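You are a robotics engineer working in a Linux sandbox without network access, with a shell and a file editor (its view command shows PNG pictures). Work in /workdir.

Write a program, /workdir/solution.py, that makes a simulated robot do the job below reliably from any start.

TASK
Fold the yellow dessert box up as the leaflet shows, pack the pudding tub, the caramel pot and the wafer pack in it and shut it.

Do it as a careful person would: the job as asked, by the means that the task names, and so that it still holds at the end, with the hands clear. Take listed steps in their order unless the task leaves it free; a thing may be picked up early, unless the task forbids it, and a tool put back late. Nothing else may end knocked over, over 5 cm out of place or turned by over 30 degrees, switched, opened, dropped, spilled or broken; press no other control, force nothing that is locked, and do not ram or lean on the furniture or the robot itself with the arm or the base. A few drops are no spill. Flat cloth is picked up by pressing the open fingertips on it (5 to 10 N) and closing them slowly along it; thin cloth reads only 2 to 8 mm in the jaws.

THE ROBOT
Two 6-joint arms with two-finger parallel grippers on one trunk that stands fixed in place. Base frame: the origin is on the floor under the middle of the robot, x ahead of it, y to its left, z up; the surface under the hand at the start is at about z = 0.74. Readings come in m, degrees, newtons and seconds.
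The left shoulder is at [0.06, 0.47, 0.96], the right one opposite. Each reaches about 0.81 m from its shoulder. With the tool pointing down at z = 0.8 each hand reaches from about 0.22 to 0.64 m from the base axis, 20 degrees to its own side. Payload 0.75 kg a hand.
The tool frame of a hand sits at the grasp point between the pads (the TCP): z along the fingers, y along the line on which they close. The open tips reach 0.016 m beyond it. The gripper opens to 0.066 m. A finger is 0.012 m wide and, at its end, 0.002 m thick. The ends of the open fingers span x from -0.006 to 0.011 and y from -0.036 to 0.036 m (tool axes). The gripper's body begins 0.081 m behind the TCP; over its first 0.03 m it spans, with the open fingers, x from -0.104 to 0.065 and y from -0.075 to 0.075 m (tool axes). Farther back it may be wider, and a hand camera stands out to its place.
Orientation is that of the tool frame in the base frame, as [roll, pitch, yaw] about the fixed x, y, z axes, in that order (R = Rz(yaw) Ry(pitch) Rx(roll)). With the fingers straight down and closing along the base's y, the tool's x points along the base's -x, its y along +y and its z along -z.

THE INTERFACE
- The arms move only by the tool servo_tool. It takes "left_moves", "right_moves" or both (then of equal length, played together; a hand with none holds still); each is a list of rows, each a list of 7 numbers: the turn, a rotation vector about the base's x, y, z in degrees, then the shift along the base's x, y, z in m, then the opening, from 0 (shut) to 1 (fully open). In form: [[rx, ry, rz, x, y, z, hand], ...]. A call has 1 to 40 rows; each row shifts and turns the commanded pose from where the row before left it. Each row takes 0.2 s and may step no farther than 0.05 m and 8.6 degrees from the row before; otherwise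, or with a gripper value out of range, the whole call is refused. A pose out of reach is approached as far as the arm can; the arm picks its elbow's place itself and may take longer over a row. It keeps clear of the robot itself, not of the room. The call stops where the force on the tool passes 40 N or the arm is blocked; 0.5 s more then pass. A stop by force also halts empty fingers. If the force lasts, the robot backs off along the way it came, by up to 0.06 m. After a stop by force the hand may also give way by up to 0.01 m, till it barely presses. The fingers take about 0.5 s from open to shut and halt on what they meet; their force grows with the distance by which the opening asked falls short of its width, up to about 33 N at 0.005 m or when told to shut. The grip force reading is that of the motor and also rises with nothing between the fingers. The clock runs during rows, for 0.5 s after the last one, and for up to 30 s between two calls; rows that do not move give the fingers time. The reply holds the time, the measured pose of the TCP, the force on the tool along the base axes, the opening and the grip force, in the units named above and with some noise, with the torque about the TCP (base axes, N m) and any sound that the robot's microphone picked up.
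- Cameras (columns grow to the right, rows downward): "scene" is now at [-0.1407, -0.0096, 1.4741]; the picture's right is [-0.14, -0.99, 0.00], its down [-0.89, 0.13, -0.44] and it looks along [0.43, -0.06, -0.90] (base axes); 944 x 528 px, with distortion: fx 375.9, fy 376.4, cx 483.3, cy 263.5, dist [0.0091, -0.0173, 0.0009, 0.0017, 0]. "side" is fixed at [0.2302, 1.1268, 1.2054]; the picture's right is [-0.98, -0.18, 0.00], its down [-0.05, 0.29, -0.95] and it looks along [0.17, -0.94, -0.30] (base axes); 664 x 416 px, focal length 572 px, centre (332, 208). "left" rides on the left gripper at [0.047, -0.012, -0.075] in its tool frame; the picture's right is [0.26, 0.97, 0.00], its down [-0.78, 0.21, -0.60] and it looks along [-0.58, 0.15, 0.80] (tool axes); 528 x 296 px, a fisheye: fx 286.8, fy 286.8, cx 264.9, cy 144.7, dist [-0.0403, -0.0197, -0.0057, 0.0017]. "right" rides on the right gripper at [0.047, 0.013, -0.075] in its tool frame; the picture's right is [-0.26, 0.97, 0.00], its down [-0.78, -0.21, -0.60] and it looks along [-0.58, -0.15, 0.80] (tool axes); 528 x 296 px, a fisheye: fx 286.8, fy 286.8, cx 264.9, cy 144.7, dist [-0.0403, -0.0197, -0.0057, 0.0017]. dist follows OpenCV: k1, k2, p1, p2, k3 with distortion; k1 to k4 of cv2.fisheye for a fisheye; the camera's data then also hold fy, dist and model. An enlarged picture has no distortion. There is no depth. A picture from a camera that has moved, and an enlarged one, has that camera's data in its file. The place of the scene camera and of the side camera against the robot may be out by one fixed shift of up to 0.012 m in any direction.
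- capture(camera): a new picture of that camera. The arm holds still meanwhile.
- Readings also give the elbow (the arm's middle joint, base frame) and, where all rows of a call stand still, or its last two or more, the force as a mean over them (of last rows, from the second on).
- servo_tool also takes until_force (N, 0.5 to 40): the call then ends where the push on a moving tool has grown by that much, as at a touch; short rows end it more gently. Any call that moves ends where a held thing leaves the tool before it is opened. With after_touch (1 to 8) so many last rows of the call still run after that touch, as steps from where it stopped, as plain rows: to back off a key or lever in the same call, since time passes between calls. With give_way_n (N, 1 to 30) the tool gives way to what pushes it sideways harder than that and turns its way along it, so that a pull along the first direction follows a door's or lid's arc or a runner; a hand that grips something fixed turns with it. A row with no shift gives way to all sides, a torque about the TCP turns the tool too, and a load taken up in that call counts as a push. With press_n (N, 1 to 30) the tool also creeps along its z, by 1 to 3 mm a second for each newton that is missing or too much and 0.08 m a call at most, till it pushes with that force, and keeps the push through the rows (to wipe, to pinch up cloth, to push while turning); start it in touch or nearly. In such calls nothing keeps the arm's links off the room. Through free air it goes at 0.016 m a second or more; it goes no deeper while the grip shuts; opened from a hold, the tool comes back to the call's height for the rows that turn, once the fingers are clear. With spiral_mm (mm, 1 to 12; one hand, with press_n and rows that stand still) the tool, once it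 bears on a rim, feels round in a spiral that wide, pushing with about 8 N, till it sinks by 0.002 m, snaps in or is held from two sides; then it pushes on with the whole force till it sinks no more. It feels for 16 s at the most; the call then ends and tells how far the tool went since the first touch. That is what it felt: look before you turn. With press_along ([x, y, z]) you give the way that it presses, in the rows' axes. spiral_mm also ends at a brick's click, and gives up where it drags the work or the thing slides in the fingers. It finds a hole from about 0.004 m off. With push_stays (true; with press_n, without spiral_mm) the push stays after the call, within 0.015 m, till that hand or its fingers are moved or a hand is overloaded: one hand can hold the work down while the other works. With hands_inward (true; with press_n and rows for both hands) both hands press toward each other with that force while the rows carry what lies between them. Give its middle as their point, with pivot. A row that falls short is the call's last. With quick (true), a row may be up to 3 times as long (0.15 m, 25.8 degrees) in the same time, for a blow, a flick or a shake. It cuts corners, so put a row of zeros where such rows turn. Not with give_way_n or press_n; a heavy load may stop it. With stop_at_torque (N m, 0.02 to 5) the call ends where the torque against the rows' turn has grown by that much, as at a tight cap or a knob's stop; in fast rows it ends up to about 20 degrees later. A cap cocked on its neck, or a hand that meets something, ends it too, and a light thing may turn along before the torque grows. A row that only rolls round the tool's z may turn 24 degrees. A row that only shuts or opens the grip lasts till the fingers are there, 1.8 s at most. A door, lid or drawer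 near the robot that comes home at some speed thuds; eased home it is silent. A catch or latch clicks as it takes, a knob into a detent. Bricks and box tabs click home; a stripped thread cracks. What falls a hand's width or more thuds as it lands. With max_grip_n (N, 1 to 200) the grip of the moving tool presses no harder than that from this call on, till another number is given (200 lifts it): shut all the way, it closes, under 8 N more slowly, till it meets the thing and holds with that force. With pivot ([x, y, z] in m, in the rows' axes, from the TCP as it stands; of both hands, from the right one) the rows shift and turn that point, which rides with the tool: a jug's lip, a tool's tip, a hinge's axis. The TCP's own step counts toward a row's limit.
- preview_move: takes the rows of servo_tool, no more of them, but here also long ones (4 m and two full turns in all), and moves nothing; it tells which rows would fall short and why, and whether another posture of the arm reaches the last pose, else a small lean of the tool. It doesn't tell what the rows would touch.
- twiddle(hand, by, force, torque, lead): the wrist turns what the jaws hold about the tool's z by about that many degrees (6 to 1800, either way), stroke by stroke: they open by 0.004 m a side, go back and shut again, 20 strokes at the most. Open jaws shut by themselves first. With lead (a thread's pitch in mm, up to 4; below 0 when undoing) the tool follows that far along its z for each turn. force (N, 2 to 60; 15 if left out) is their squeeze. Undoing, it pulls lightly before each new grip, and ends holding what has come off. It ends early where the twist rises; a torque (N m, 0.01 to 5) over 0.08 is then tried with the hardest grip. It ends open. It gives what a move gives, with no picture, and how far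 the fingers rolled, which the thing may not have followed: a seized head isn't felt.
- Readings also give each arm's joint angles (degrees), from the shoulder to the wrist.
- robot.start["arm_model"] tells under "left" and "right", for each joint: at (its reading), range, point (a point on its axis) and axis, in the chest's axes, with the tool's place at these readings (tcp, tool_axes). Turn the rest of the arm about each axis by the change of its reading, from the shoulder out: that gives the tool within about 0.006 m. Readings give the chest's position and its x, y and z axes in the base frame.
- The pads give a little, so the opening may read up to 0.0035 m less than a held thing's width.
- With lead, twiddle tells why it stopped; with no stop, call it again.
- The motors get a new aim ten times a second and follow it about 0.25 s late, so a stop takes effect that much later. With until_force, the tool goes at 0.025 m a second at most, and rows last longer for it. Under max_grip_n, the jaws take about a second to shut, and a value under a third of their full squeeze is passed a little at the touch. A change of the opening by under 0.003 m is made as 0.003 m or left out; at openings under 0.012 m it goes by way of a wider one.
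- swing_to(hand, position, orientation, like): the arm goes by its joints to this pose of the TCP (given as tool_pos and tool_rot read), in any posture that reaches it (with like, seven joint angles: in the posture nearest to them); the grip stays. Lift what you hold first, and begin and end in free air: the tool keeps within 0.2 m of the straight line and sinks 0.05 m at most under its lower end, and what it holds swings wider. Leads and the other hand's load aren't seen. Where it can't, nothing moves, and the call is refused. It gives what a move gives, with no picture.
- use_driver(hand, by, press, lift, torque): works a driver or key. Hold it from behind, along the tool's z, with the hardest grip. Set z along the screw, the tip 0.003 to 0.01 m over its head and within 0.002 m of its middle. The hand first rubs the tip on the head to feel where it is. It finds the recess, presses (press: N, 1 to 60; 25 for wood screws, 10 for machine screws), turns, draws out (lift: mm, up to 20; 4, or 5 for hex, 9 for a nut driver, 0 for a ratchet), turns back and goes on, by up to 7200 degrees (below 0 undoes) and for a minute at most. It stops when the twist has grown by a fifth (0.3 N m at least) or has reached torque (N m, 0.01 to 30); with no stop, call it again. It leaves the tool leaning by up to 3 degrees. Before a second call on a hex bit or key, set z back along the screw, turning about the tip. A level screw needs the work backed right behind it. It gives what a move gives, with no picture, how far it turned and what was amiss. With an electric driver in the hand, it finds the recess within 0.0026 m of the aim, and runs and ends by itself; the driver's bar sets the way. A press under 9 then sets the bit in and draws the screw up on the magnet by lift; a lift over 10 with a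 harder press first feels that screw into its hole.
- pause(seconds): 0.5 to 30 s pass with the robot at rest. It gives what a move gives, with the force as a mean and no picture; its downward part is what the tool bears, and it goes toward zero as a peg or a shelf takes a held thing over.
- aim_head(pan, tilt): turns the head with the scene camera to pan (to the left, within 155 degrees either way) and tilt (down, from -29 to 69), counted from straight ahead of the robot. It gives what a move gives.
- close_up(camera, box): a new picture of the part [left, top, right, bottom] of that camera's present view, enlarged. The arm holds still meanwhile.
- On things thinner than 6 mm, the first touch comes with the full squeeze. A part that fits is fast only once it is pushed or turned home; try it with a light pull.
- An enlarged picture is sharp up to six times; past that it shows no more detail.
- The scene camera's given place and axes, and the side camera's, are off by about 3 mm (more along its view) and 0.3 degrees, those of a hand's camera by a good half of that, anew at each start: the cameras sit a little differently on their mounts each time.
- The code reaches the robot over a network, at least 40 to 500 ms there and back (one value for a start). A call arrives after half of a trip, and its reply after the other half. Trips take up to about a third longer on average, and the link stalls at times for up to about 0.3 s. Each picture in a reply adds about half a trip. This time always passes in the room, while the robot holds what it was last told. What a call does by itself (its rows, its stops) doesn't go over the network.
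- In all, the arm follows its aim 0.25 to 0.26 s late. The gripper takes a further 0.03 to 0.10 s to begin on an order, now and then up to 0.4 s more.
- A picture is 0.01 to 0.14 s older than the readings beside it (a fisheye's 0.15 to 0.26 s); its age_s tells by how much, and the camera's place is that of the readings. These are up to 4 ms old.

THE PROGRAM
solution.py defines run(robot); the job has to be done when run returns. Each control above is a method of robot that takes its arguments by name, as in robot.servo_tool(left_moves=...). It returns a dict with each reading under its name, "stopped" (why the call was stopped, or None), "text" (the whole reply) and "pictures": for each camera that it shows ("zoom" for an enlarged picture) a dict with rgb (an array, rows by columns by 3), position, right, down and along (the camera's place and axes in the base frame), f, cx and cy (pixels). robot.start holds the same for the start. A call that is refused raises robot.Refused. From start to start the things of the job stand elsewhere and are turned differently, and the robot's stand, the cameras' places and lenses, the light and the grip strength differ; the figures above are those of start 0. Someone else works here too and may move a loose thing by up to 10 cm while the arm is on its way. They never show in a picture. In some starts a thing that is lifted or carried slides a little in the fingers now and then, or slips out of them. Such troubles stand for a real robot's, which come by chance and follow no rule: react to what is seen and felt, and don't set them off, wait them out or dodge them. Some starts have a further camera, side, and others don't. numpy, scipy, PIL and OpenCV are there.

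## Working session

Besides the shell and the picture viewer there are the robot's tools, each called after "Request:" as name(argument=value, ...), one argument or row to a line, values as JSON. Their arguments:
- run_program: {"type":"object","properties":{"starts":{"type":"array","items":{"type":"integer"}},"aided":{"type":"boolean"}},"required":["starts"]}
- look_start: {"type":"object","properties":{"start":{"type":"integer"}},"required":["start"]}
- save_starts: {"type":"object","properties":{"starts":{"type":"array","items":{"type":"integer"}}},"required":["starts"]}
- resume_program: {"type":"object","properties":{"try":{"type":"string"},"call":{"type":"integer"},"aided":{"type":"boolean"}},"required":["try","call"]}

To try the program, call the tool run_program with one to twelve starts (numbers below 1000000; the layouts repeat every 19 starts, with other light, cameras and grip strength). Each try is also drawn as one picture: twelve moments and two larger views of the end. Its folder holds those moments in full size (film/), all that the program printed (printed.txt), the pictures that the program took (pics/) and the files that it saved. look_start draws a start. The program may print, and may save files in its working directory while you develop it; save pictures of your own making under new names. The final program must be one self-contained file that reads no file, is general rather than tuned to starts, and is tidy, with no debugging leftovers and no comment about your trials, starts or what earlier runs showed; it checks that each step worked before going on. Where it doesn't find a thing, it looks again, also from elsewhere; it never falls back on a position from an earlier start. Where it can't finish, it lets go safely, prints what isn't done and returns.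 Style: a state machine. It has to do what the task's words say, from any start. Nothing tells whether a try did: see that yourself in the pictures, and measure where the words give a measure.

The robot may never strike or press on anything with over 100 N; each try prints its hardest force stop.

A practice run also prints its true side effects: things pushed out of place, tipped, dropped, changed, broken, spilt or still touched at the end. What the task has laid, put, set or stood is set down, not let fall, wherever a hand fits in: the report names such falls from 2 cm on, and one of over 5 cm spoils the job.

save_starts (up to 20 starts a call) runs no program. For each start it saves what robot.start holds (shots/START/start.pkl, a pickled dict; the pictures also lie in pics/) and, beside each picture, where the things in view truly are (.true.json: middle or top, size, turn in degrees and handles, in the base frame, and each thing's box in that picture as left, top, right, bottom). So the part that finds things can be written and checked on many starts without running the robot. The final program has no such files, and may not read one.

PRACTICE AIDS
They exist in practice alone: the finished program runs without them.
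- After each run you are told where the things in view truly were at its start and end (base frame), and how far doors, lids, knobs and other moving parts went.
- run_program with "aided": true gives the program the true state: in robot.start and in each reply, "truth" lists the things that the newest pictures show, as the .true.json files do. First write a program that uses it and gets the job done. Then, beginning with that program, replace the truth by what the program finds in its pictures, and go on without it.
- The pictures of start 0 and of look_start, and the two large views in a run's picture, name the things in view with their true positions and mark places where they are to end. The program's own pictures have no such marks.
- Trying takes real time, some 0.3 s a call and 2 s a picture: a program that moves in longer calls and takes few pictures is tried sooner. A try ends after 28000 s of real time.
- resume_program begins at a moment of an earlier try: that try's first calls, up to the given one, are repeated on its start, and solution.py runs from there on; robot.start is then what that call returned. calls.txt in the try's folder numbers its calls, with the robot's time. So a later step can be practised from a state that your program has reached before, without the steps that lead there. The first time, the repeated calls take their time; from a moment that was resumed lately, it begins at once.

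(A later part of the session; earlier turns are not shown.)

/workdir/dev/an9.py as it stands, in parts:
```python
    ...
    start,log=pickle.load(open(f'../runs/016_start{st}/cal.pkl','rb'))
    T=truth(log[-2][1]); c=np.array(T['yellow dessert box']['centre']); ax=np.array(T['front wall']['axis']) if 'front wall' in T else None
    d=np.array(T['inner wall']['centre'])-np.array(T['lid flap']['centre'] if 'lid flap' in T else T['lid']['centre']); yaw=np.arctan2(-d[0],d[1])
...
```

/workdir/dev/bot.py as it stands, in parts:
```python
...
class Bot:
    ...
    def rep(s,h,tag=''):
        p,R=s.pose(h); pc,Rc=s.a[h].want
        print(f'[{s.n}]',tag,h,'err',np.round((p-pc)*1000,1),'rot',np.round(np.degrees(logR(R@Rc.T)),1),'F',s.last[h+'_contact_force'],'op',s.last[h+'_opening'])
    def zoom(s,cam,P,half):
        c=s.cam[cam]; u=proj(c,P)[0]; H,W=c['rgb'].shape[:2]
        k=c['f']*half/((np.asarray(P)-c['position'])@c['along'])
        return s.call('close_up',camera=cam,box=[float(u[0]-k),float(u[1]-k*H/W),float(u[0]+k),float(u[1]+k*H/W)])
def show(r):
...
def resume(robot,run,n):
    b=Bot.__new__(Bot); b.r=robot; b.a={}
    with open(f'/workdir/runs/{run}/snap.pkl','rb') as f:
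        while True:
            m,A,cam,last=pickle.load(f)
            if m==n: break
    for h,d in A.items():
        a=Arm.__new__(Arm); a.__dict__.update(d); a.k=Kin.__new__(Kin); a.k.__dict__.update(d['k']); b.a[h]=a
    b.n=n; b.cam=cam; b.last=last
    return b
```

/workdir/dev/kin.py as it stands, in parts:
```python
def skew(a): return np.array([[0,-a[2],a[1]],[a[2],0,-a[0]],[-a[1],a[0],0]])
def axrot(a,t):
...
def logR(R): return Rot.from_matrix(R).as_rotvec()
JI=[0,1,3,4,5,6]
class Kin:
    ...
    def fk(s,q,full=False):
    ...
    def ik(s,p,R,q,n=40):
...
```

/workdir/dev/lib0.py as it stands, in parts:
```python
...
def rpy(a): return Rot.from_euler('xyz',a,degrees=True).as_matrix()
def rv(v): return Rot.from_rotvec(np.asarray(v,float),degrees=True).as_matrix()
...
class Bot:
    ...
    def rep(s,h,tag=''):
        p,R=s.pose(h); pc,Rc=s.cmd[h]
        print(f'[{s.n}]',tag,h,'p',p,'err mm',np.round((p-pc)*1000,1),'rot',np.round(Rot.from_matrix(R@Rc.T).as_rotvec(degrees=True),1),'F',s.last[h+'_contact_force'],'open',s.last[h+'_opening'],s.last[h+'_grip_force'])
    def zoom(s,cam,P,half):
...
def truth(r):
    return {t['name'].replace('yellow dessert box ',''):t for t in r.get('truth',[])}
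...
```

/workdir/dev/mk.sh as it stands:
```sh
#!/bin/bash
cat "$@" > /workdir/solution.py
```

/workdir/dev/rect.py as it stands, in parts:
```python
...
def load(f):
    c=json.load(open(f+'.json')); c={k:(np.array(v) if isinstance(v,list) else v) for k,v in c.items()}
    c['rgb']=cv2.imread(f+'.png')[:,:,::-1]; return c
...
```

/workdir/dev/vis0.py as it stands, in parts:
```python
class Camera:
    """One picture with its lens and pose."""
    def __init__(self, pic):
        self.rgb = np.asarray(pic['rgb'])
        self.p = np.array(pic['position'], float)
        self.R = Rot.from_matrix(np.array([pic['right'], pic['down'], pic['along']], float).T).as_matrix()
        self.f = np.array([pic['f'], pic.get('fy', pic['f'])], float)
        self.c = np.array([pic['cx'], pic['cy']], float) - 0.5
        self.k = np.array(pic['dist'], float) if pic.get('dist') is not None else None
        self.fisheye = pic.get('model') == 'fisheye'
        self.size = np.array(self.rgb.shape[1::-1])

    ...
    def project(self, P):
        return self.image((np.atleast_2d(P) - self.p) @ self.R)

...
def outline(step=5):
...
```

View /tmp/m.png

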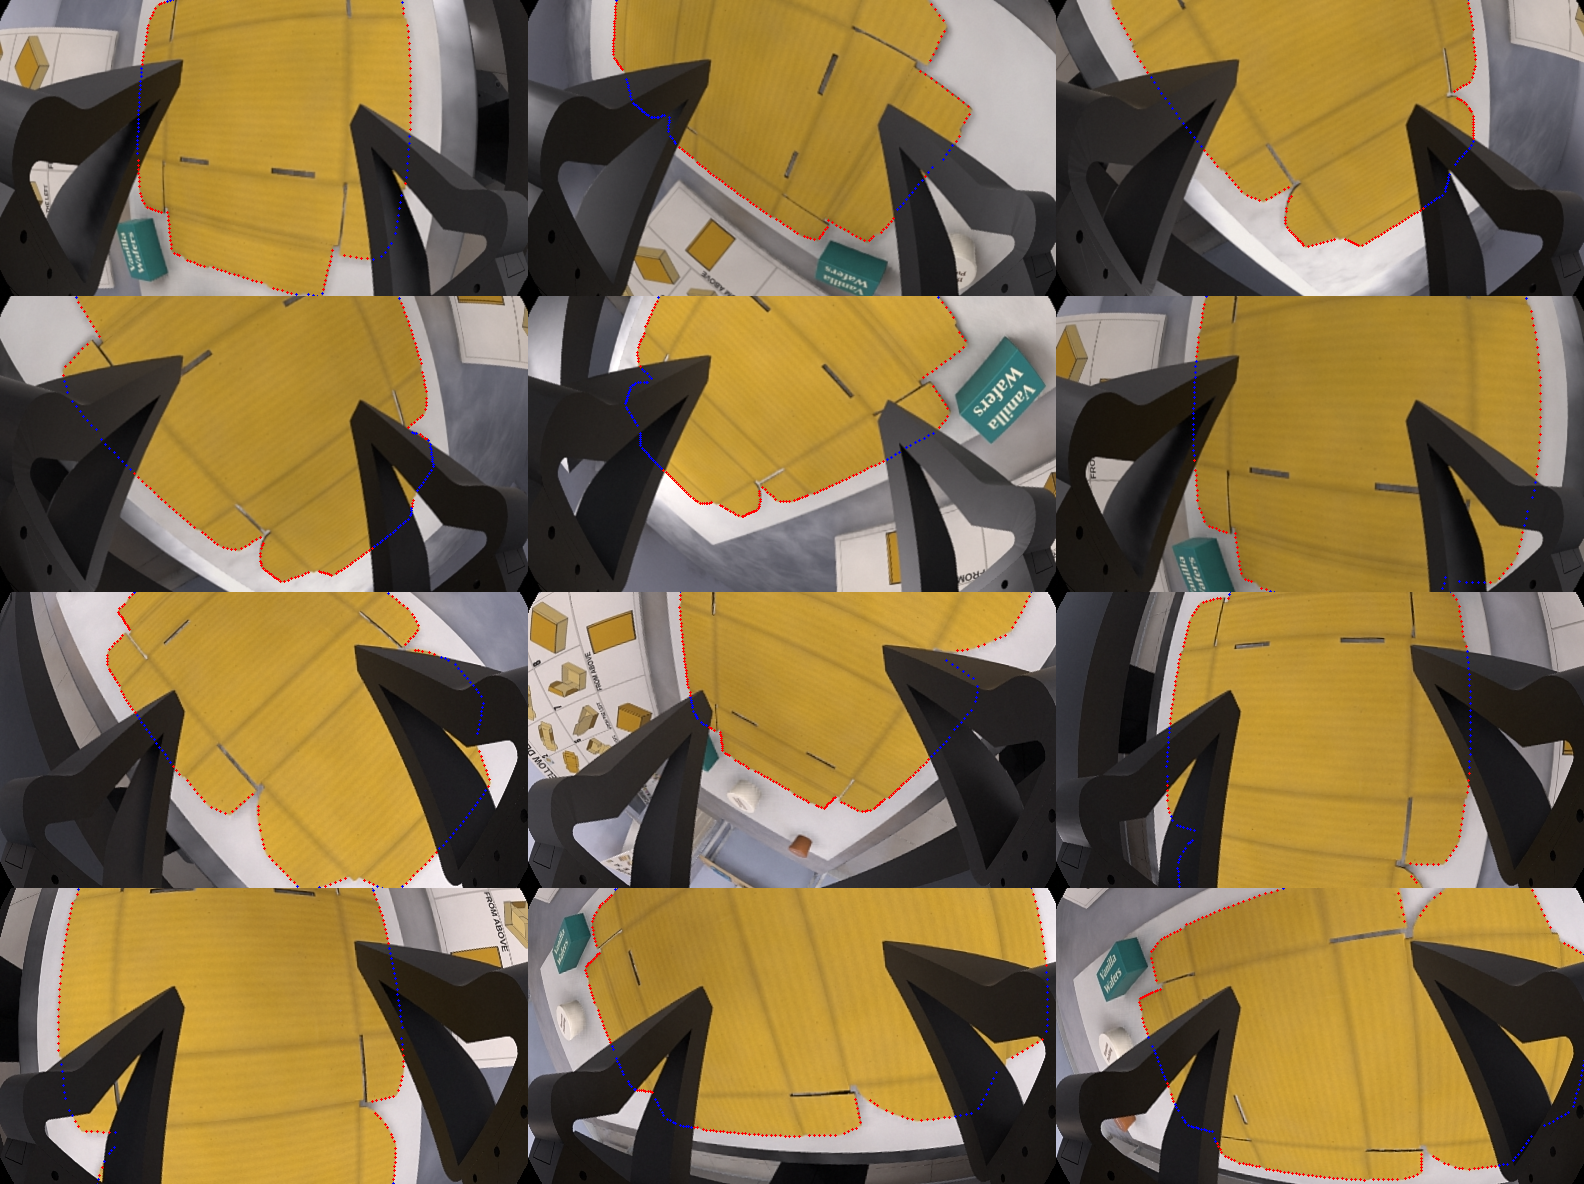

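```bash
cd /workdir/dev; cat >> lib0.py <<'E'
PIV={'front wall':(0,66.6),'back wall':(0,-66.6),'right side':(-91.5,0),'left side':(91.5,0),'wall top':(0,114.7),'inner wall':(0,121.4),'lid':(0,-114.7),'lid flap':(0,-238),'right lid wing':(-87.1,-176),'left lid wing':(87.1,-176),'right front ear':(-116.4,63.3),'left front ear':(116.4,63.3),'right back ear':(-116.4,-63.3),'left back ear':(116.4,-63.3)}
def flat_truth(T):
    k=[n for n in PIV if n in T]; A=np.array([PIV[n] for n in k])/1000; B=np.array([T[n]['pivot'][:2] for n in k])
    a,b=A-A.mean(0),B-B.mean(0); yaw=np.arctan2((a[:,0]*b[:,1]-a[:,1]*b[:,0]).sum(),(a*b).sum()); R=rv([0,0,np.degrees(yaw)])[:2,:2]
    return B.mean(0)-R@A.mean(0),yaw
E
python - <<'E'
s=open('an9.py').read()
a=s.index("    T=truth(log[-2]"); b=s.index("    P2,N2")
s=s[:a]+"    T={}\n    for h,r in log: T.update(truth(r))\n    c,yaw=flat_truth(T)\n"+s[b:]
open('an9.py','w').write(s)
E
python an9.py >/dev/null; cat > an10.py <<'E'
exec(open('lib0.py').read()); exec(open('kin.py').read()); exec(open('vis0.py').read())
from scipy.optimize import least_squares
D=pickle.load(open('/tmp/cal9.pkl','rb'))
def grav(k,q):
    p,R,J,P=k.fk(q,True); A=J[3:].T
    m=[(1,(P[1]+P[2])/2,0.8),(2,(P[2]+P[3])/2,0.32),(3,(P[3]+P[4])/2,0.41),(4,(P[4]+P[5])/2,0.12),(5,p-R[:,2]*0.12-R[:,0]*0.01,0.6)]
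    return np.array([sum(np.cross(c-P[i],[0,0,-9.81*w])@A[i] for j,c,w in m if j>=i) for i in range(6)])
for mode in ('off','off+cam','off+cam+grav'):
  print(mode)
  for st,(start,L) in D.items():
    for h in('left','right'):
        k=Kin(start,h); S=[]
        for d in L:
            if d['h']!=h or d['g'].sum()<70 or np.sqrt(np.diag(d['C'])[:3]).max()*300>1.3: continue
            r=d['r']; p,R=np.array(r[h+'_tool_pos']),rpy(r[h+'_tool_rot']); q=k.ik(p,R,np.radians(np.array(r[h+'_joint angles'])[JI]))[0]
            S.append((q,R.T@(d['p0']-p),R.T@d['R0'],d,grav(k,q)))
        def res(x,rep=False):
            out=[]
            for q,cp,cR,d,g in S:
                p,R=k.fk(q+np.radians(x[:6]+x[12:18]*g)); 
                pc=p+R@(cp+x[6:9]/1000); Rc=R@rv(x[9:12])@cR
                e=np.r_[pc-d['p'],logR(Rc@d['R'].T)]
                if rep: out.append(np.r_[1000*(e[:3]+np.cross(e[3:],p-pc)),np.degrees(e[3:])])
                else: out.append(np.linalg.cholesky(np.linalg.inv(d['C']*0.3+np.diag([.0003]*3+[.001]*3)**2)).T@e)
            if rep: return np.array(out)
            return np.r_[np.ravel(out),x[:6]/3,x[6:12]/[2,2,2,.3,.3,.3]*(1 if 'cam' in mode else 1e3),x[12:]*(1 if 'grav' in mode else 1e3)]
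        o=least_squares(res,np.zeros(18),loss='soft_l1'); E=res(o.x,True)
        print(st,h[0],len(S),'off',np.round(o.x[:6],2),'cam',np.round(o.x[6:12],1),'g',np.round(o.x[13:17],2),'med|e|',np.round(np.median(np.abs(E),0),2))
E
python an10.py
```

```text
off
0 l 18 off [-0.3  -0.38  0.39  1.27 -0.79  0.48] cam [-0. -0. -0.  0. -0.  0.] g [ 0.  0.  0. -0.] med|e| [0.93 0.78 0.48 0.12 0.15 0.1 ]
0 r 15 off [-0.97 -0.26  0.27  2.32  1.16 -0.46] cam [-0. -0. -0.  0. -0. -0.] g [-0.  0.  0. -0.] med|e| [1.34 1.36 0.95 0.2  0.19 0.15]
6 l 21 off [ 0.78  0.5  -1.18 -2.85  2.09 -3.11] cam [ 0. -0.  0.  0.  0. -0.] g [-0. -0. -0.  0.] med|e| [2.21 0.83 0.6  0.21 0.6  0.05]
6 r 18 off [ 0.77  0.44 -0.53 -3.47  0.66  2.26] cam [ 0.  0. -0. -0. -0. -0.] g [-0. -0. -0.  0.] med|e| [1.25 1.73 0.84 0.37 0.29 0.1 ]
3 l 20 off [ 0.8  -0.26  0.58 -2.13 -0.69  1.54] cam [-0.  0. -0.  0. -0. -0.] g [-0. -0.  0.  0.] med|e| [1.04 1.07 0.66 0.12 0.16 0.05]
3 r 14 off [ 0.83  0.06 -0.14 -1.58 -0.08  1.32] cam [ 0. -0.  0.  0.  0.  0.] g [ 0.  0. -0. -0.] med|e| [0.76 1.76 0.53 0.3  0.18 0.06]
off+cam
0 l 18 off [-0.17 -0.43  0.41  1.15 -0.78  0.75] cam [-0.6 -1.6  0.2 -0.  -0.1  0. ] g [ 0.  0.  0. -0.] med|e| [0.46 0.84 0.56 0.17 0.17 0.06]
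0 r 15 off [-1.01 -0.5   0.35  2.26  0.89 -0.43] cam [-1.9 -0.5  1.7  0.2 -0.3 -0. ] g [ 0.  0.  0. -0.] med|e| [0.7  0.94 0.42 0.16 0.18 0.14]
6 l 21 off [ 0.74  0.5  -1.06 -2.79  2.07 -3.12] cam [ 2.6 -0.5  0.6 -0.1 -0.1  0. ] g [-0. -0. -0.  0.] med|e| [1.26 0.63 0.6  0.1  0.41 0.07]
6 r 18 off [ 0.81  0.76 -0.76 -3.56  0.6   2.37] cam [ 0.6  0.8 -1.6 -0.  -0.1 -0. ] g [-0. -0. -0.  0.] med|e| [1.09 1.16 1.17 0.2  0.25 0.13]
3 l 20 off [ 0.81 -0.06  0.24 -2.1  -0.61  1.44] cam [-1.4  1.4 -0.8  0.2 -0.1 -0. ] g [-0. -0. -0.  0.] med|e| [0.53 0.51 0.32 0.16 0.13 0.05]
3 r 14 off [ 0.71 -0.2   0.18 -1.44 -0.03  1.21] cam [ 1.  -0.   1.3  0.3  0.1  0. ] g [ 0.  0.  0. -0.] med|e| [0.69 0.75 0.38 0.16 0.18 0.04]
off+cam+grav
0 l 18 off [-0.18 -0.85  0.72  1.18 -0.77  0.74] cam [-0.8 -1.6  0.7 -0.  -0.   0. ] g [ 0.05 -0.08  0.32 -0.01] med|e| [0.38 0.81 0.54 0.14 0.16 0.05]
0 r 15 off [-1.03 -0.86  0.58  2.28  0.9  -0.47] cam [-2.1 -0.6  2.5  0.2 -0.3 -0. ] g [ 0.03 -0.04  0.38 -0.05] med|e| [0.64 0.76 0.51 0.21 0.16 0.14]
6 l 21 off [ 0.72  0.75 -0.24 -2.76  2.06 -3.13] cam [ 2.9 -0.5  0.4 -0.1 -0.2  0. ] g [-0.02 -0.27  0.14  0.38] med|e| [1.06 0.52 0.55 0.1  0.43 0.05]
6 r 18 off [ 0.85  2.26 -3.18 -3.68  0.6   2.44] cam [ 0.9  1.  -4.4  0.1 -0.1 -0. ] g [-0.14  0.62 -2.26  0.07] med|e| [1.11 0.89 0.62 0.19 0.23 0.13]
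3 l 20 off [ 0.84  0.03  0.31 -2.15 -0.61  1.48] cam [-1.3  1.3 -1.2  0.2 -0.1 -0. ] g [ 0.   -0.06 -0.17  0.58] med|e| [0.69 0.34 0.27 0.14 0.12 0.05]
3 r 14 off [ 0.68 -0.86  0.75 -1.4  -0.03  1.15] cam [ 0.7 -0.3  2.6  0.2  0.1  0. ] g [ 0.06 -0.13  0.74  0.24] med|e| [0.64 0.6  0.27 0.15 0.13 0.09]
```

```bash
cd /workdir/dev; cat > an11.py <<'E'
exec(open('an10.py').read().split('for mode')[0])
G=[]
for st,(start,L) in D.items():
    for h in('left','right'):
        k=Kin(start,h); S=[]; qp=None
        for d in L:
            if d['h']!=h: continue
            r=d['r']; p,R=np.array(r[h+'_tool_pos']),rpy(r[h+'_tool_rot']); q=k.ik(p,R,np.radians(np.array(r[h+'_joint angles'])[JI]))[0]
            sg=np.sign(q-qp) if qp is not None else np.zeros(6); qp=q
            if d['g'].sum()<70 or np.sqrt(np.diag(d['C'])[:3]).max()*300>1.3: continue
            _,_,J,_=k.fk(q,True); cp=d['p0']-p; Jc=np.vstack([J[:3]+np.cross(J[3:].T,cp).T,J[3:]])
            W=np.linalg.cholesky(np.linalg.inv(d['C']*0.3+np.diag([.0002]*3+[.0005]*3)**2)).T
            S.append((q,R.T@cp,R.T@d['R0'],d,grav(k,q),sg,W))
        G.append((k,S))
print('grav',np.round(G[0][1][0][4],2))
for mode in ('','g','b','s','gbs'):
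    def res(x,rep=False):
        out=[]; y=x[-18:]
        for i,(k,S) in enumerate(G):
            z=x[12*i:12*i+12]
            for q,cp,cR,d,g,sg,W in S:
                p,R=k.fk(q+np.radians(z[:6]+y[:6]*g+y[6:12]*sg+y[12:]*np.tanh(g/0.05))); pc=p+R@(cp+z[6:9]/1000); Rc=R@rv(z[9:12])@cR
                e=np.r_[pc-d['p'],logR(Rc@d['R'].T)]
                out.append(np.r_[1000*(e[:3]+np.cross(e[3:],p-pc)),np.degrees(e[3:])] if rep else W@e)
            if not rep: out.append(z/[3,3,3,3,3,3,2,2,2,.3,.3,.3])
        if rep: return np.array(out)
        return np.r_[np.concatenate(out),y*np.repeat([1 if c in mode else 1e3 for c in 'gbs'],6)]
    o=least_squares(res,np.zeros(90),loss='soft_l1',max_nfev=8); E=res(o.x,True)
    print(mode,round(o.cost),np.round(o.x[-18:],2),np.round(np.median(np.abs(E),0),2),flush=True)
print(np.round(o.x[:72].reshape(6,12),1))
E
time python an11.py
```

```text
grav [0.   6.01 3.03 0.09 0.22 0.03]
 1351 [ 0.    0.01 -0.02  0.    0.   -0.   -0.   -0.    0.    0.    0.   -0.   -0.    0.    0.    0.    0.   -0.  ] [1.05 1.34 0.45 0.35 0.24 0.12]
g 1645 [-0.    0.   -0.01  0.31 -0.3  -0.02 -0.   -0.    0.    0.   -0.   -0.    0.    0.    0.   -0.    0.   -0.  ] [1.08 1.54 0.68 0.41 0.33 0.13]
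b 1635 [-0.   -0.02  0.08  0.   -0.   -0.    0.04  0.   -0.02 -0.05  0.02 -0.01 -0.    0.   -0.    0.   -0.   -0.  ] [1.1  1.52 0.72 0.32 0.25 0.1 ]
s 1244 [-0.    0.01 -0.    0.    0.    0.   -0.   -0.    0.   -0.   -0.   -0.    0.   -0.05 -0.09  0.02 -0.03 -0.12] [0.98 1.33 0.67 0.3  0.27 0.1 ]
gbs 2846 [ 0.   -0.01  0.02  0.09 -0.04 -0.01 -0.01  0.09 -0.03  0.02 -0.03 -0.04  0.    0.02  0.12 -0.04 -0.13 -0.13] [1.34 1.83 1.42 0.42 0.44 0.15]
[[-0.2 -0.2  0.2  1.3 -0.6  0.3 -0.  -0.1 -0.   0.3 -0.1 -0.2]
 [-0.4  0.  -0.   1.3  0.5  0.3 -0.1  0.   0.   0.  -0.5  0.3]
 [ 0.7  0.1 -0.4 -2.2  2.1 -2.2  0.1 -0.1  0.1  0.2  0.5  2.2]
 [-0.   0.  -0.1 -2.1  0.1  0.3  0.  -0.   0.   0.2 -0.2  0.3]
 [ 0.5  0.1  0.2 -1.5 -0.5  0.5 -0.1  0.2 -0.1 -0.1 -0.3 -0.6]
 [ 0.4 -0.   0.1 -1.   0.2  0.3  0.1 -0.1  0.   0.4  0.3  0.4]]
real	1m0.934s
user	1m3.299s
sys	0m0.102s
```

```bash
cd /workdir/dev; cat > an12.py <<'E'
exec(open('an11.py').read().split("print('grav'")[0])
for mode in ('','g','b','s','gb','gbs'):
    x=np.zeros(90); pri=np.r_[np.tile(1/np.array([3,3,3,3,3,3,2,2,2,.3,.3,.3]),6),np.repeat([1 if c in mode else 1e3 for c in 'gbs'],6)]
    for it in range(8):
        H=np.diag(pri**2); gr=pri**2*x; y=x[-18:]; E=[]; cost=0
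        for i,(k,S) in enumerate(G):
            z=x[12*i:12*i+12]
            for q,cp,cR,d,g,sg,W in S:
                p,R,J,_=k.fk(q+np.radians(z[:6]+y[:6]*g+y[6:12]*sg+y[12:]*np.tanh(g/0.05)),True); l=R@(cp+z[6:9]/1000); Rc=R@rv(z[9:12])@cR
                e=np.r_[p+l-d['p'],logR(Rc@d['R'].T)]; Jc=np.radians(np.vstack([J[:3]+np.cross(J[3:].T,l).T,J[3:]]))
                A=np.zeros((6,90)); A[:,12*i:12*i+6]=Jc; A[:3,12*i+6:12*i+9]=R/1000; A[3:,12*i+9:12*i+12]=np.radians(R); A[:,72:]=np.hstack([Jc*g,Jc*sg,Jc*np.tanh(g/0.05)])
                A=W@A; r=W@e; w=1/np.sqrt(1+r*r); H+=A.T@(w[:,None]*A); gr+=A.T@(w*r); cost+=(np.sqrt(1+r*r)-1).sum()
                E.append(np.r_[1000*(e[:3]-np.cross(e[3:],l)),np.degrees(e[3:])])
        x-=np.linalg.solve(H,gr)
    print(mode,round(cost),np.round(x[-18:],2),np.round(np.median(np.abs(E),0),2),np.round(np.percentile(np.abs(E),90,axis=0),2))
print(np.round(x[:72].reshape(6,12),1))
E
time python an12.py
```

```text
 741 [ 0. -0. -0. -0.  0. -0.  0. -0.  0.  0. -0. -0.  0.  0. -0.  0.  0. -0.] [0.83 0.85 0.53 0.16 0.22 0.07] [2.03 2.02 1.38 0.39 0.65 0.2 ]
g 737 [ 0.    0.   -0.02 -0.06  0.14 -0.96  0.   -0.    0.    0.   -0.   -0.    0.    0.   -0.    0.   -0.   -0.  ] [0.89 0.85 0.51 0.16 0.23 0.06] [2.04 2.03 1.34 0.39 0.65 0.2 ]
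b 736 [ 0.    0.    0.   -0.    0.   -0.    0.   -0.    0.    0.01 -0.   -0.02  0.    0.   -0.    0.    0.   -0.  ] [0.84 0.82 0.5  0.16 0.22 0.06] [2.02 2.08 1.35 0.4  0.64 0.18]
s 738 [ 0.   -0.   -0.   -0.    0.    0.    0.   -0.    0.    0.   -0.   -0.    0.    0.01 -0.05  0.    0.01 -0.08] [0.86 0.83 0.52 0.15 0.23 0.06] [2.04 2.03 1.35 0.4  0.65 0.2 ]
gb 732 [ 0.    0.01 -0.   -0.04  0.16 -0.82  0.   -0.    0.01  0.01 -0.   -0.03  0.   -0.   -0.    0.   -0.   -0.  ] [0.88 0.82 0.5  0.16 0.22 0.07] [2.04 2.04 1.4  0.39 0.65 0.17]
gbs 728 [ 0.    0.01  0.01 -0.21  0.38  0.    0.   -0.    0.01  0.01 -0.   -0.02  0.   -0.01 -0.06  0.04 -0.04 -0.07] [0.87 0.82 0.52 0.16 0.21 0.07] [2.06 2.05 1.4  0.39 0.63 0.18]
[[-0.2 -0.4  0.4  1.1 -0.8  0.8 -0.4 -1.6 -0.   0.  -0.1  0. ]
 [-1.  -0.5  0.3  2.2  0.9 -0.4 -1.8 -0.6  1.8  0.2 -0.3 -0. ]
 [ 0.8  0.5 -1.1 -2.8  2.1 -3.1  2.6 -0.6  0.3 -0.  -0.1  0. ]
 [ 0.8  0.5 -0.5 -3.5  0.6  2.3  0.4  0.5 -0.3 -0.  -0.1 -0. ]
 [ 0.8 -0.1  0.2 -2.1 -0.6  1.4 -1.2  1.3 -1.   0.2 -0.1 -0. ]
 [ 0.7 -0.1  0.1 -1.5 -0.   1.2  1.1  0.   0.8  0.3  0.1  0. ]]
real	0m2.810s
user	0m2.685s
sys	0m0.147s
```

```bash
cd /workdir/dev; cat > an13.py <<'E'
exec(open('an11.py').read().split("print('grav'")[0])
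P2,N2,I,segs=outline(); sid=np.where(I<2,I,2+(I-2)//2); ns=sid.max()+1
tt=np.zeros(len(I))
for k in set(I):
    m=I==k; tt[m]=np.linspace(-1,1,m.sum())*(1 if k%2==0 or k<2 else -1)*(k>=2)
def run(free):
    NP=6*16+2*ns+1; x=np.zeros(NP); poses={}
    pri=np.r_[np.tile(1/np.array([3,3,3,3,3,3,2,2,2,.3,.3,.3,1 if 'l' in free else 1e-4,2 if 'l' in free else 1e-4,2 if 'l' in free else 1e-4,.3]),6),np.ones(2*ns)*(3 if 'o' in free else 1e4),1]
    for it in range(6):
        H=np.diag(pri**2); gr=pri**2*x; cost=0; n=0; allr=[]
        for i,(k,S) in enumerate(G):
            for q,cp,cR,d,g,sg,W in S:
                m=d['g']; cam=Camera(d['pic']); f0,c0=cam.f.copy(),cam.c.copy()
                yaw=np.arctan2(*(d['P'][1]-d['P'][0])[1::-1]); N=np.c_[N2,0*I]@rv([0,0,np.degrees(yaw)]).T
                def r(z,o=0):
                    p,R=k.fk(q+np.radians(z[:6])); cam.p=p+R@(cp+z[6:9]/1000); cam.R=R@rv(z[9:12])@cR; cam.f=f0*(1+z[12]/100); cam.c=c0+z[13:15]
                    off=(x[96+sid]+x[96+ns+sid]*tt+o)/1000
                    return ((cam.project((d['P']+N*off[:,None])[m])-d['q'][m])*d['n'][m]).sum(1)+z[15]
                z=x[16*i:16*i+16]; r0=r(z); A=np.zeros((m.sum(),NP))
                for j in range(16): A[:,16*i+j]=(r(z+1e-3*np.eye(16)[j])-r0)/1e-3
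                dn=(r(z,0.01)-r0)/0.01; A[np.arange(m.sum()),96+sid[m]]=dn; A[np.arange(m.sum()),96+ns+sid[m]]=dn*tt[m]
                w=1/(1+(r0/0.7)**2); H+=A.T@(w[:,None]*A); gr+=A.T@(w*r0); allr+=list(r0)
        x-=np.linalg.solve(H,gr)
    print(free,'med px',np.median(np.abs(allr)),np.percentile(np.abs(allr),90)); print(np.round(x[:96].reshape(6,16),2))
    if 'o' in free:
        for s in sorted(set(sid)): print(segs[s if s<2 else 2+(s-2)*2],np.round(x[96+s],2),np.round(x[96+ns+s],2))
run('');run('l');run('lo')
E
time python an13.py
```

```text
 med px 0.3069669756394853 0.9465069495584262
[[-0.17 -0.33  0.32  1.16 -0.77  0.75 -0.62 -1.48 -0.3   0.   -0.06  0.03 -0.    0.    0.    0.05]
 [-0.97 -0.29  0.18  2.24  0.87 -0.34 -1.58 -0.39  0.55  0.24 -0.3  -0.06 -0.   -0.    0.    0.16]
 [ 0.79  0.34 -0.94 -2.85  2.1  -2.93  2.56 -1.37 -0.14 -0.14 -0.08  0.08  0.    0.    0.    0.87]
 [ 0.74 -0.1  -0.09 -3.48  0.52  2.16 -0.2   0.51  1.87 -0.01 -0.14 -0.04 -0.    0.   -0.    0.56]
 [ 0.77 -0.09  0.26 -2.04 -0.59  1.33 -1.39  1.57 -1.23  0.23 -0.08 -0.04  0.    0.    0.    0.32]
 [ 0.77  0.21 -0.17 -1.5  -0.09  1.35  1.23  0.04 -1.12  0.29  0.08  0.   -0.   -0.    0.    0.21]]
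l med px 0.2953078622557833 0.9285256515662953
[[-0.17 -0.31  0.31  1.16 -0.77  0.84 -1.04 -1.23  0.23 -0.13 -0.07  0.02 -0.29  0.75  0.17  0.11]
 [-0.97 -0.28  0.18  2.24  0.87 -0.33 -1.91 -0.45  0.66  0.3  -0.45 -0.06 -0.09 -0.1   0.92  0.17]
 [ 0.8   0.37 -0.97 -2.85  2.1  -2.68  2.24 -1.04 -0.32 -0.57 -0.16  0.07 -0.02  2.22  1.21  0.82]
 [ 0.75 -0.09 -0.1  -3.43  0.51  2.02 -1.18 -0.01  3.98 -0.25  0.13 -0.03 -0.84  0.65 -1.93  0.75]
 [ 0.77 -0.1   0.26 -2.03 -0.59  1.45 -1.4   1.68 -1.69 -0.05 -0.28 -0.04  0.17  1.18  1.56  0.29]
 [ 0.76  0.24 -0.18 -1.49 -0.09  1.3   0.47 -0.15 -0.86  0.33 -0.24  0.01 -0.26  0.29  1.83  0.27]]
lo med px 0.2581921161551165 0.8829949325601673
[[-0.18 -0.3   0.32  1.16 -0.77  0.81 -1.28 -1.14  0.73 -0.1   0.04  0.02 -0.42  0.76 -0.51 -0.12]
 [-0.97 -0.28  0.17  2.24  0.86 -0.39 -2.28 -0.62  1.05  0.2  -0.36 -0.05 -0.17  0.22  0.5  -0.03]
 [ 0.78  0.4  -0.97 -2.85  2.09 -2.71  1.91 -0.96 -0.16 -0.54 -0.06  0.07 -0.06  2.16  0.91  0.52]
 [ 0.75 -0.   -0.18 -3.42  0.51  2.05 -1.3   0.17  4.07 -0.22  0.09 -0.04 -0.95  0.71 -1.81  0.62]
 [ 0.75 -0.07  0.26 -2.03 -0.59  1.47 -1.6   1.71 -1.26 -0.03 -0.16 -0.04  0.07  1.22  0.86  0.02]
 [ 0.76  0.26 -0.2  -1.47 -0.08  1.27  0.33 -0.31 -0.48  0.26 -0.11  0.01 -0.3   0.34  1.21  0.03]]
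((-32, 168), (32, 168)) 0.23 0.0
((70, -277), (-70, -277)) 0.44 0.0
((35, 171), (67, 171)) 0.13 -0.08
((70, 168), (86, 168)) 0.03 -0.0
((86, 168), (89, 116)) 0.03 0.07
((95.3, 123), (128, 123)) 0.65 -0.01
((128, 123), (137.7, 103.5)) 0.2 0.02
((137.7, 103.5), (137.7, 64.5)) 0.07 -0.05
((139.7, 64.5), (139.7, -63.5)) -0.08 -0.09
((137.7, -64.5), (137.7, -98.5)) -0.12 0.05
((137.7, -98.5), (128, -118)) -0.17 -0.01
((128, -118), (95.3, -118)) 0.34 -0.02
((99.8, -126.7), (110.7, -137.4)) 0.96 -0.13
((110.7, -137.4), (118.7, -149.3)) 0.41 -0.05
((118.7, -149.3), (126.6, -164.4)) 0.12 -0.08
((126.6, -164.4), (126.6, -215.5)) 0.33 0.01
((126.6, -215.5), (87.5, -231.8)) -0.23 -0.25
((82, -239), (70, -277)) 0.28 0.24
real	0m7.905s
user	0m14.821s
sys	0m0.133s
```

```bash
cd /workdir/dev; cat > an14.py <<'E'
exec(open('an10.py').read().split('for mode')[0])
for st in (0,6,3):
    start=D[st][0]; snaps=[]
    with open(f'../runs/016_start{st}/snap.pkl','rb') as f:
        try:
            while 1: snaps.append(pickle.load(f))
        except EOFError: pass
    for h in('left','right'):
        k=Kin(start,h); X=[];E=[];qp=None;GG=[]
        for s in snaps:
            a=s[1][h]; r=s[3]; qc=k.ik(*a['cmd'],a['q'])[0]
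            if qp is not None and np.abs(qc-qp).max()<1e-4: 
                if X: 
                    q=k.ik(np.array(r[h+'_tool_pos']),rpy(r[h+'_tool_rot']),qc)[0]; E[-1]=np.degrees(qc-q)
                continue
            if qp is not None: X.append(np.sign(qc-qp)*(np.abs(qc-qp)>0.04)); E.append(np.zeros(6)); GG.append(grav(k,qc))
            qp=qc
        X,E,GG=map(np.array,(X,E,GG)); out=[]
        for j in range(6):
            m=(X[:,j]!=0)&(np.abs(E).max(1)<3)&(np.abs(E).max(1)>0); A=np.c_[X[m,j],GG[m,j]]; c=np.linalg.lstsq(A,E[m,j],rcond=None)[0]
            out.append('%.2f,%.2f(%.2f)'%(*c,np.std(E[m,j]-A@c)))
        print(st,h[0],*out)
E
python an14.py
```

```text
0 l 0.23,0.00(0.11) 0.69,-0.17(0.19) 0.38,-0.17(0.24) 0.30,-0.89(0.67) 0.12,-1.08(0.20) 0.35,11.06(0.65)
0 r 0.11,0.00(0.19) 0.66,-0.16(0.24) 0.40,-0.15(0.13) 0.11,-0.39(0.60) 0.11,-1.51(0.13) 0.52,19.96(0.33)
6 l 0.19,0.00(0.18) 0.79,-0.18(0.21) 0.36,-0.16(0.25) 0.14,-1.01(0.30) 0.12,-0.34(0.17) 0.38,-0.15(0.47)
6 r 0.16,0.00(0.13) 0.70,-0.17(0.17) 0.38,-0.16(0.25) 0.14,-0.92(0.63) 0.09,-0.29(0.23) 0.17,-5.29(0.48)
3 l 0.17,0.00(0.15) 0.77,-0.18(0.18) 0.43,-0.15(0.25) 0.14,-0.87(0.23) 0.08,-0.50(0.18) 0.31,-7.36(0.24)
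3 r 0.06,0.00(0.21) 0.60,-0.15(0.33) 0.09,-0.20(0.76) 0.11,-1.41(0.18) 0.09,-0.21(0.22) 0.36,2.15(0.22)
```

```bash
cd /workdir/dev
cat > core.py <<'E'
import cv2
import numpy as np
from scipy.spatial.transform import Rotation as Rot

X, Y, Z = np.eye(3)


def unit(v):
    v = np.asarray(v, float)
    return v / np.linalg.norm(v)


def turn(axis, degrees):
    return Rot.from_rotvec(np.radians(degrees) * unit(axis)).as_matrix()


def log_rot(R):
    return Rot.from_matrix(R).as_rotvec()


def exp_rot(v):
    return Rot.from_rotvec(v).as_matrix()


def frame(z, y):
    """Tool axes with the fingers along z that close as nearly along y as can be."""
    z = unit(z)
    y = unit(np.asarray(y, float) - z * np.dot(y, z))
    return np.c_[np.cross(y, z), y, z]


def cross(a, b):
    return a[..., [1, 2, 0]] * b[..., [2, 0, 1]] - a[..., [2, 0, 1]] * b[..., [1, 2, 0]]


JOINTS = [0, 1, 3, 4, 5, 6]
STIFFNESS = np.array([43, 265, 227, 10, 37, 10.4])
FRICTION = np.radians([0.18, 0.65, 0.39, 0.14, 0.1, 0.25])
SAG = np.radians([0, -0.17, -0.16, -0.9, -0.5, 0])
FULL_GAP = 0.066


class Chain:
    """Kinematics of one arm."""

    def __init__(self, start, hand):
        model, chest = start['arm_model'][hand], np.array(start['chest position'])
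        self.home = np.radians(np.array(model['at'])[JOINTS])
        self.limits = np.radians(np.array(model['range'])[JOINTS])
        self.points = np.array(model['point'])[JOINTS] + chest
        self.axes = np.array([unit(model['axis'][i]) for i in JOINTS])
        self.skews = np.array([np.cross(np.eye(3), a) for a in self.axes])
        self.squares = self.skews @ self.skews
        self.tcp = np.array(model['tcp']) + chest
        self.tool = Rot.from_matrix(np.array(model['tool_axes']).T).as_matrix()

    def links(self, q):
        d = (q - self.home)[:, None, None]
        turns = np.eye(3) + np.sin(d) * self.skews + (1 - np.cos(d)) * self.squares
        R, t, points, axes = np.eye(3), np.zeros(3), np.empty((6, 3)), np.empty((6, 3))
        for i in range(6):
            points[i], axes[i] = R @ self.points[i] + t, R @ self.axes[i]
            R = R @ turns[i]
            t = points[i] - R @ self.points[i]
        return R @ self.tcp + t, R @ self.tool, points, axes

    def pose(self, q):
        return self.links(q)[:2]

    def solve(self, p, R, q, rounds=40):
        """Joint angles for a pose, from the guess q on, and the miss that is left."""
        for _ in range(rounds):
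            p1, R1, points, axes = self.links(q)
            e = np.concatenate([p - p1, 0.2 * cv2.Rodrigues(R @ R1.T)[0].ravel()])
            if e @ e < 1e-10:
                break
            J = np.vstack([cross(axes, p1 - points).T, 0.2 * axes.T])
            d = np.linalg.solve(J.T @ J + (1e-6 + 0.02 * (e @ e)) * np.eye(6), J.T @ e)
            q = np.clip(q + d * min(1, 0.3 / (np.abs(d).max() + 1e-12)), *self.limits.T)
        return q, np.sqrt(e @ e)

    def give(self, q, force):
        """How far the motors' aim has to lead to bear the arm's weight and push with a force."""
        p, R, points, axes = self.links(q)
        centres = np.vstack([(points[1:5] + points[2:6]) / 2, p - 0.12 * R[:, 2]])
        weights = 9.81 * np.array([0.8, 0.32, 0.41, 0.12, 0.6])
        moments = np.array([weights[max(i - 1, 0):] @ (centres[max(i - 1, 0):] - points[i]) for i in range(6)])
        gravity = (cross(moments, -Z) * axes).sum(1)
        return SAG * gravity + (cross(p + 0.016 * R[:, 2] - points, force) * axes).sum(1) / STIFFNESS


class Arm:
    """What one arm has been told, in true poses, and the rows that tell it more."""

    def __init__(self, start, hand):
        self.name, self.chain = hand, Chain(start, hand)
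        self.offset = np.zeros(6)
        self.gap, self.force = FULL_GAP, np.zeros(3)
        self.restart(self.chain.home)

    def restart(self, q):
        self.q, self.lead, self.trim, self.force = q, np.zeros(6), np.zeros(6), np.zeros(3)
        self.p, self.R = self.chain.pose(q)
        self.told = self.aim()

    def aim(self):
        return self.chain.pose(self.q - self.offset + self.chain.give(self.q, self.force) + self.lead + self.trim)

    def row(self):
        p, R = self.aim()
        step = np.r_[np.degrees(log_rot(R @ self.told[1].T)), p - self.told[0]]
        self.told = p, R
        n = int(max(np.linalg.norm(step[:3]) / 8.4, np.linalg.norm(step[3:]) / 0.048)) + 1
        return [[*(step / n).tolist(), float(self.gap / FULL_GAP)]] * n

    def rows(self, way, step, turn_step):
        out = []
        for point in way:
            p0, R0, f0, g0 = self.p, self.R, self.force, self.gap
            p1, R1 = np.asarray(point.get('p', p0), float), point.get('R', R0)
            f1, g1 = np.asarray(point.get('force', f0), float), point.get('gap', g0)
            v = log_rot(R1 @ R0.T)
            n = int(np.ceil(max(point.get('rows', 1), np.linalg.norm(p1 - p0) / point.get('step', step),
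                                np.degrees(np.linalg.norm(v)) / turn_step, np.linalg.norm(f1 - f0) / 5) - 1e-6))
            for t in np.arange(1, n + 1) / n:
                self.p, self.R, self.force = p0 + (p1 - p0) * t, exp_rot(v * t) @ R0, f0 + (f1 - f0) * t
                self.gap = g0 + (g1 - g0) * t
                q, miss = self.chain.solve(self.p, self.R, self.q)
                if miss > 0.002: print('MISS', self.name, round(miss, 4), np.round(np.degrees(q)))
                self.lead, self.q = np.clip(self.lead + 4 * (q - self.q), -FRICTION, FRICTION), q
                out += self.row()
        return out


class Rig:
    """Both arms and the cameras."""

    def __init__(self, robot):
        self.robot, self.reading = robot, robot.start
        self.pictures = dict(robot.start['pictures'])
        self.left, self.right = Arm(robot.start, 'left'), Arm(robot.start, 'right')

    def call(self, tool, **arguments):
        reply = getattr(self.robot, tool)(**arguments)
        if 'left_tool_pos' in reply:
            self.reading = reply
        self.pictures.update(reply.get('pictures') or {})
        return reply

    def read_pose(self, arm):
        angles = self.reading[arm.name + '_tool_rot']
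        return np.array(self.reading[arm.name + '_tool_pos']), Rot.from_euler('xyz', angles, degrees=True).as_matrix()

    def joints(self, arm):
        q = np.radians(np.array(self.reading[arm.name + '_joint angles'])[JOINTS])
        return q + arm.offset

    def pose(self, arm):
        return arm.chain.pose(self.joints(arm))

    def gap(self, arm):
        return self.reading[arm.name + '_opening']

    def swing(self, arm, p, R, guess=None):
        q, miss = arm.chain.solve(np.asarray(p, float), R, arm.q if guess is None else guess, 200)
        if miss > 0.002: print('MISS swing', arm.name, round(miss, 4), np.round(np.degrees(q)))
        arm.restart(q)
        self.call('swing_to', hand=arm.name, position=arm.told[0].tolist(),
                  orientation=Rot.from_matrix(arm.told[1]).as_euler('xyz', degrees=True).tolist(),
                  like=np.insert(np.degrees(q - arm.offset), 2, 0).tolist())

    def play(self, rows, wait=0, **options):
        count = max(map(len, rows.values())) + wait
        rows = {arm: r + [[0] * 6 + [r[-1][6]]] * (count - len(r)) for arm, r in rows.items()}
        for i in range(0, count, 40):
            reply = self.call('servo_tool', **{arm.name + '_moves': r[i:i + 40] for arm, r in rows.items()}, **options)
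            if reply['stopped'] or 'out of reach' in reply['text']:
                print('STOP', reply['stopped'], [l[:200] for l in reply['text'].split('\n') if 'reach' in l])
                break
        return reply

    def move(self, arm, *way, step=0.03, turn_step=7, wait=0, **options):
        return self.play({arm: arm.rows(way, step, turn_step)}, wait, **options)

    def settle(self, *arms, within=0.001, tries=3):
        for _ in range(tries):
            rows = {}
            for arm in arms:
                if np.linalg.norm(self.pose(arm)[0] - arm.p) > within:
                    e = arm.q - self.joints(arm)
                    arm.trim = arm.trim + 0.8 * e
                    arm.lead = arm.lead + 0.6 * (np.clip(arm.lead + 6 * e, -FRICTION, FRICTION) - arm.lead)
                    rows[arm] = arm.row()
            if not rows:
                break
            self.play(rows, wait=1)


def tip(side=0, gap=FULL_GAP):
    """The inner edge of a fingertip in the tool frame; side is +1 or -1, or 0 for the point between them."""
    return np.array([0.0025, side * gap / 2, 0.016])


def at(point, R, local=tip(), **more):
    """The waypoint that puts a point of the tool at a place."""
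    return dict(p=np.asarray(point, float) - R @ local, R=R, **more)
E
cat > dbg.py <<'E'
import pickle, copy
np.set_printoptions(precision=4, suppress=True, linewidth=200)
OFF={0:([-0.18,-0.3,0.32,1.16,-0.77,0.81],[-0.97,-0.28,0.17,2.24,0.86,-0.39]),6:([.78,.4,-.97,-2.85,2.09,-2.71],[.75,0,-.18,-3.42,.51,2.05]),3:([.75,-.07,.26,-2.03,-.59,1.47],[.76,.26,-.2,-1.47,-.08,1.27])}
DOWN=frame(-Z,Y)
def truth(r): return {t['name'].replace('yellow dessert box ',''):t for t in r.get('truth',[])}
SH={'right side':'Sn','left side':'Sf','right front ear':'FEn','left front ear':'FEf','right back ear':'BEn','left back ear':'BEf','front wall':'F','wall top':'T','inner wall':'I','back wall':'B','lid':'L','lid flap':'Fl','right lid wing':'Wn','left lid wing':'Wf'}
class Dev(Rig):
    def __init__(s,robot,start=None):
        super().__init__(robot); s.n=0; s.T={}; s.ang={}
        if start is not None:
            for a,o in zip((s.left,s.right),OFF[start]): a.offset=np.radians(o); a.restart(a.chain.home+a.offset)
        s.note(robot.start)
    def note(s,r):
        T=truth(r); s.T.update(T); s.seen=T
        s.ang.update({SH[k]:t['now'] for k,t in T.items() if 'now' in t})
        if 'yellow dessert box' in T:
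            b=T['yellow dessert box']; s.c=np.array([*b['centre'][:2],0.756]); s.yaw=(b['yaw']%360)-180
    def call(s,tool,**k):
        r=super().call(tool,**k); s.n+=1
        if r.get('pictures'): s.note(r)
        if 'text' in r:
            for l in r['text'].split('\n'):
                if any(w in l for w in('click','thud','crack','sound','heard')): print('  ~',s.n,l[:160])
        d={k:v for k,v in s.__dict__.items() if k not in('robot','pictures','reading','left','right')}
        with open('snap.pkl','ab') as f: pickle.dump((s.n,d,{a.name:{k:(v.__dict__ if k=='chain' else v) for k,v in a.__dict__.items()} for a in(s.left,s.right)},{k:dict(c,rgb=np.zeros(c['rgb'].shape[:2]+(0,))) for k,c in s.pictures.items()},{k:v for k,v in s.reading.items() if k!='pictures'}),f)
        return r
    @classmethod
    def resume(cls,robot,run,n):
        s=cls.__new__(cls); s.robot=robot
        with open(f'/workdir/runs/{run}/snap.pkl','rb') as f:
            while True:
                m,d,A,s.pictures,s.reading=pickle.load(f)
                if m==n: break
        s.__dict__.update(d)
        for h,d in A.items():
            a=Arm.__new__(Arm); a.__dict__.update(d); a.chain=Chain.__new__(Chain); a.chain.__dict__.update(d['chain']); setattr(s,h,a)
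        return s
    def B(s,u,v,z=0): return s.c+turn(Z,s.yaw)@np.array([u,v,z])/1000
    def D(s,*d): return turn(Z,s.yaw)@np.array(d,float)
    def zoom(s,cam,P,half):
        c=s.pictures[cam]; Q=np.asarray(P)-c['position']; d=Q@c['along']; u=np.array([c['cx']+c['f']*(Q@c['right'])/d,c['cy']+c['f']*(Q@c['down'])/d]); H,W=c['rgb'].shape[:2]; k=c['f']*half/d
        return s.call('close_up',camera=cam,box=[float(u[0]-k),float(u[1]-k*H/W),float(u[0]+k),float(u[1]+k*H/W)])
    def see(s,tag='',arm=None,cam='side',P=None,half=0.17):
        s.zoom(cam,s.c+[0,0,0.03] if P is None else P,half); b=s.seen.get('yellow dessert box')
        t=f'[{s.n}] {tag} '+(f"box {b['centre'][0]:.3f} {b['centre'][1]:.3f} y{s.yaw:.0f} t{b['tilt']} " if b else '')+' '.join(f'{SH[k]}={t["now"]:.0f}' for k,t in sorted(s.seen.items()) if 'now' in t and abs(t['now'])>0.9)
        if arm is not None: t+=' | '+s.err(arm)
        print(t)
    def err(s,arm):
        p,R=s.pose(arm); r=s.reading
        return 'e%s r%s F%s g%.1f/%.0f'%(np.round((p-arm.p)*1000).astype(int),np.round(np.degrees(log_rot(R@arm.R.T))).astype(int),np.round(r[arm.name+'_contact_force']).astype(int),1000*s.gap(arm),r[arm.name+'_grip_force'])
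E
cat > e10.py <<'E'
def run(robot):
    b=Dev(robot,0); A=b.right
    b.swing(b.left,[0.25,0.5,1.05],DOWN)
    def ori(phi,lean=15): return turn(b.D(0,1,0),phi)@turn(b.D(1,0,0),lean)@frame(-Z,b.D(-1,0,0))
    side=-1
    def inner(gap): return tip(side,gap)
    for stroke,(a,gap,top) in enumerate(((10,0.066,45),(14,0.066,45),(14,0.066,45))):
        I=b.B(-91.5+a,0,3); R=ori(-2.6 if stroke==0 else 0)
        if stroke==0: b.swing(A,**at(I+0.07*Z,R,inner(gap)))
        b.move(A,at(I+0.012*Z,R,inner(gap),gap=gap,force=0*Z)); b.settle(A)
        b.move(A,at(I,R,inner(gap),step=0.004),dict(force=-12*Z)); b.see('down',A)
        b.move(A,dict(gap=0),wait=5,max_grip_n=6); b.see('squeeze',A)
        for phi in (10,20,32,top):
            g=b.gap(A); I=b.pose(A)[0]+b.pose(A)[1]@inner(g); I[2]=0.759
            b.move(A,at(I,ori(phi),inner(g)),turn_step=3); b.see(f'phi {phi}',A)
        g=b.gap(A); I=A.p+A.R@inner(g)
        if g<0.01: break
        b.move(A,at(I+0.004*Z,ori(top),inner(0.066),gap=0.066,force=0*Z,rows=3),at(I+0.012*Z,ori(0),inner(0.066))); b.see('rest',A)
E
./mk.sh core.py dbg.py e10.py; python - <<'E'
exec(open('core.py').read())
import pickle
s=pickle.load(open('../shots/0/start.pkl','rb')); c=Chain(s,'right')
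print(c.pose(c.home+0.1)); exec(open('kin.py').read().replace('def skew','def skew')); print(Kin(s,'right').fk(c.home+0.1)[0]); print(np.degrees(c.give(c.home,np.zeros(3))))
print(s['text'][:900])
E
```

```text
(array([ 0.26315305, -0.08920588,  0.94279166]), array([[-0.96853608, -0.03099596, -0.24693544],
       [ 0.02511111,  0.9749792 , -0.22087326],
       [ 0.24760309, -0.22012454, -0.94352419]]))
[ 0.26315305 -0.08920588  0.94279166]
[ 0.00000000e+00 -1.12647655e+00 -5.48209606e-01  7.33789267e-04
  5.91330143e-03  0.00000000e+00]
time: 0.0
left_tool_pos: [0.3416, 0.2411, 0.9838]
left_tool_rot: [179.2, -0.9, 179.9]
left_contact_force: [-0.9, -1.1, -0.3]
left_ft_torque: [0.02, -0.04, 0.03]
left_opening: 0.066
left_grip_force: 0.0
left_joint angles: [39.1, 3.2, 0.0, 100.9, 0.0, 77.2, 38.9]
left_elbow: [0.1189, 0.422, 1.2562]
right_tool_pos: [0.3402, -0.0904, 1.0099]
right_tool_rot: [-179.0, -0.8, -179.6]
right_contact_force: [0.4, 0.2, -0.9]
right_ft_torque: [0.02, -0.03, -0.01]
right_opening: 0.066
right_grip_force: 0.0
right_joint angles: [53.5, 24.0, 0.0, 66.1, 0.1, 91.3, 53.1]
right_elbow: [0.165, -0.3281, 1.21]
chest position: [-0.0, -0.0001, 0.9601]
chest axes: [[1.0, 0.0, 0.0], [0.0, 1.0, 0.0], [0.0, 0.0, 1.0]]
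head pan, tilt: [-8.2, 64.1]
```

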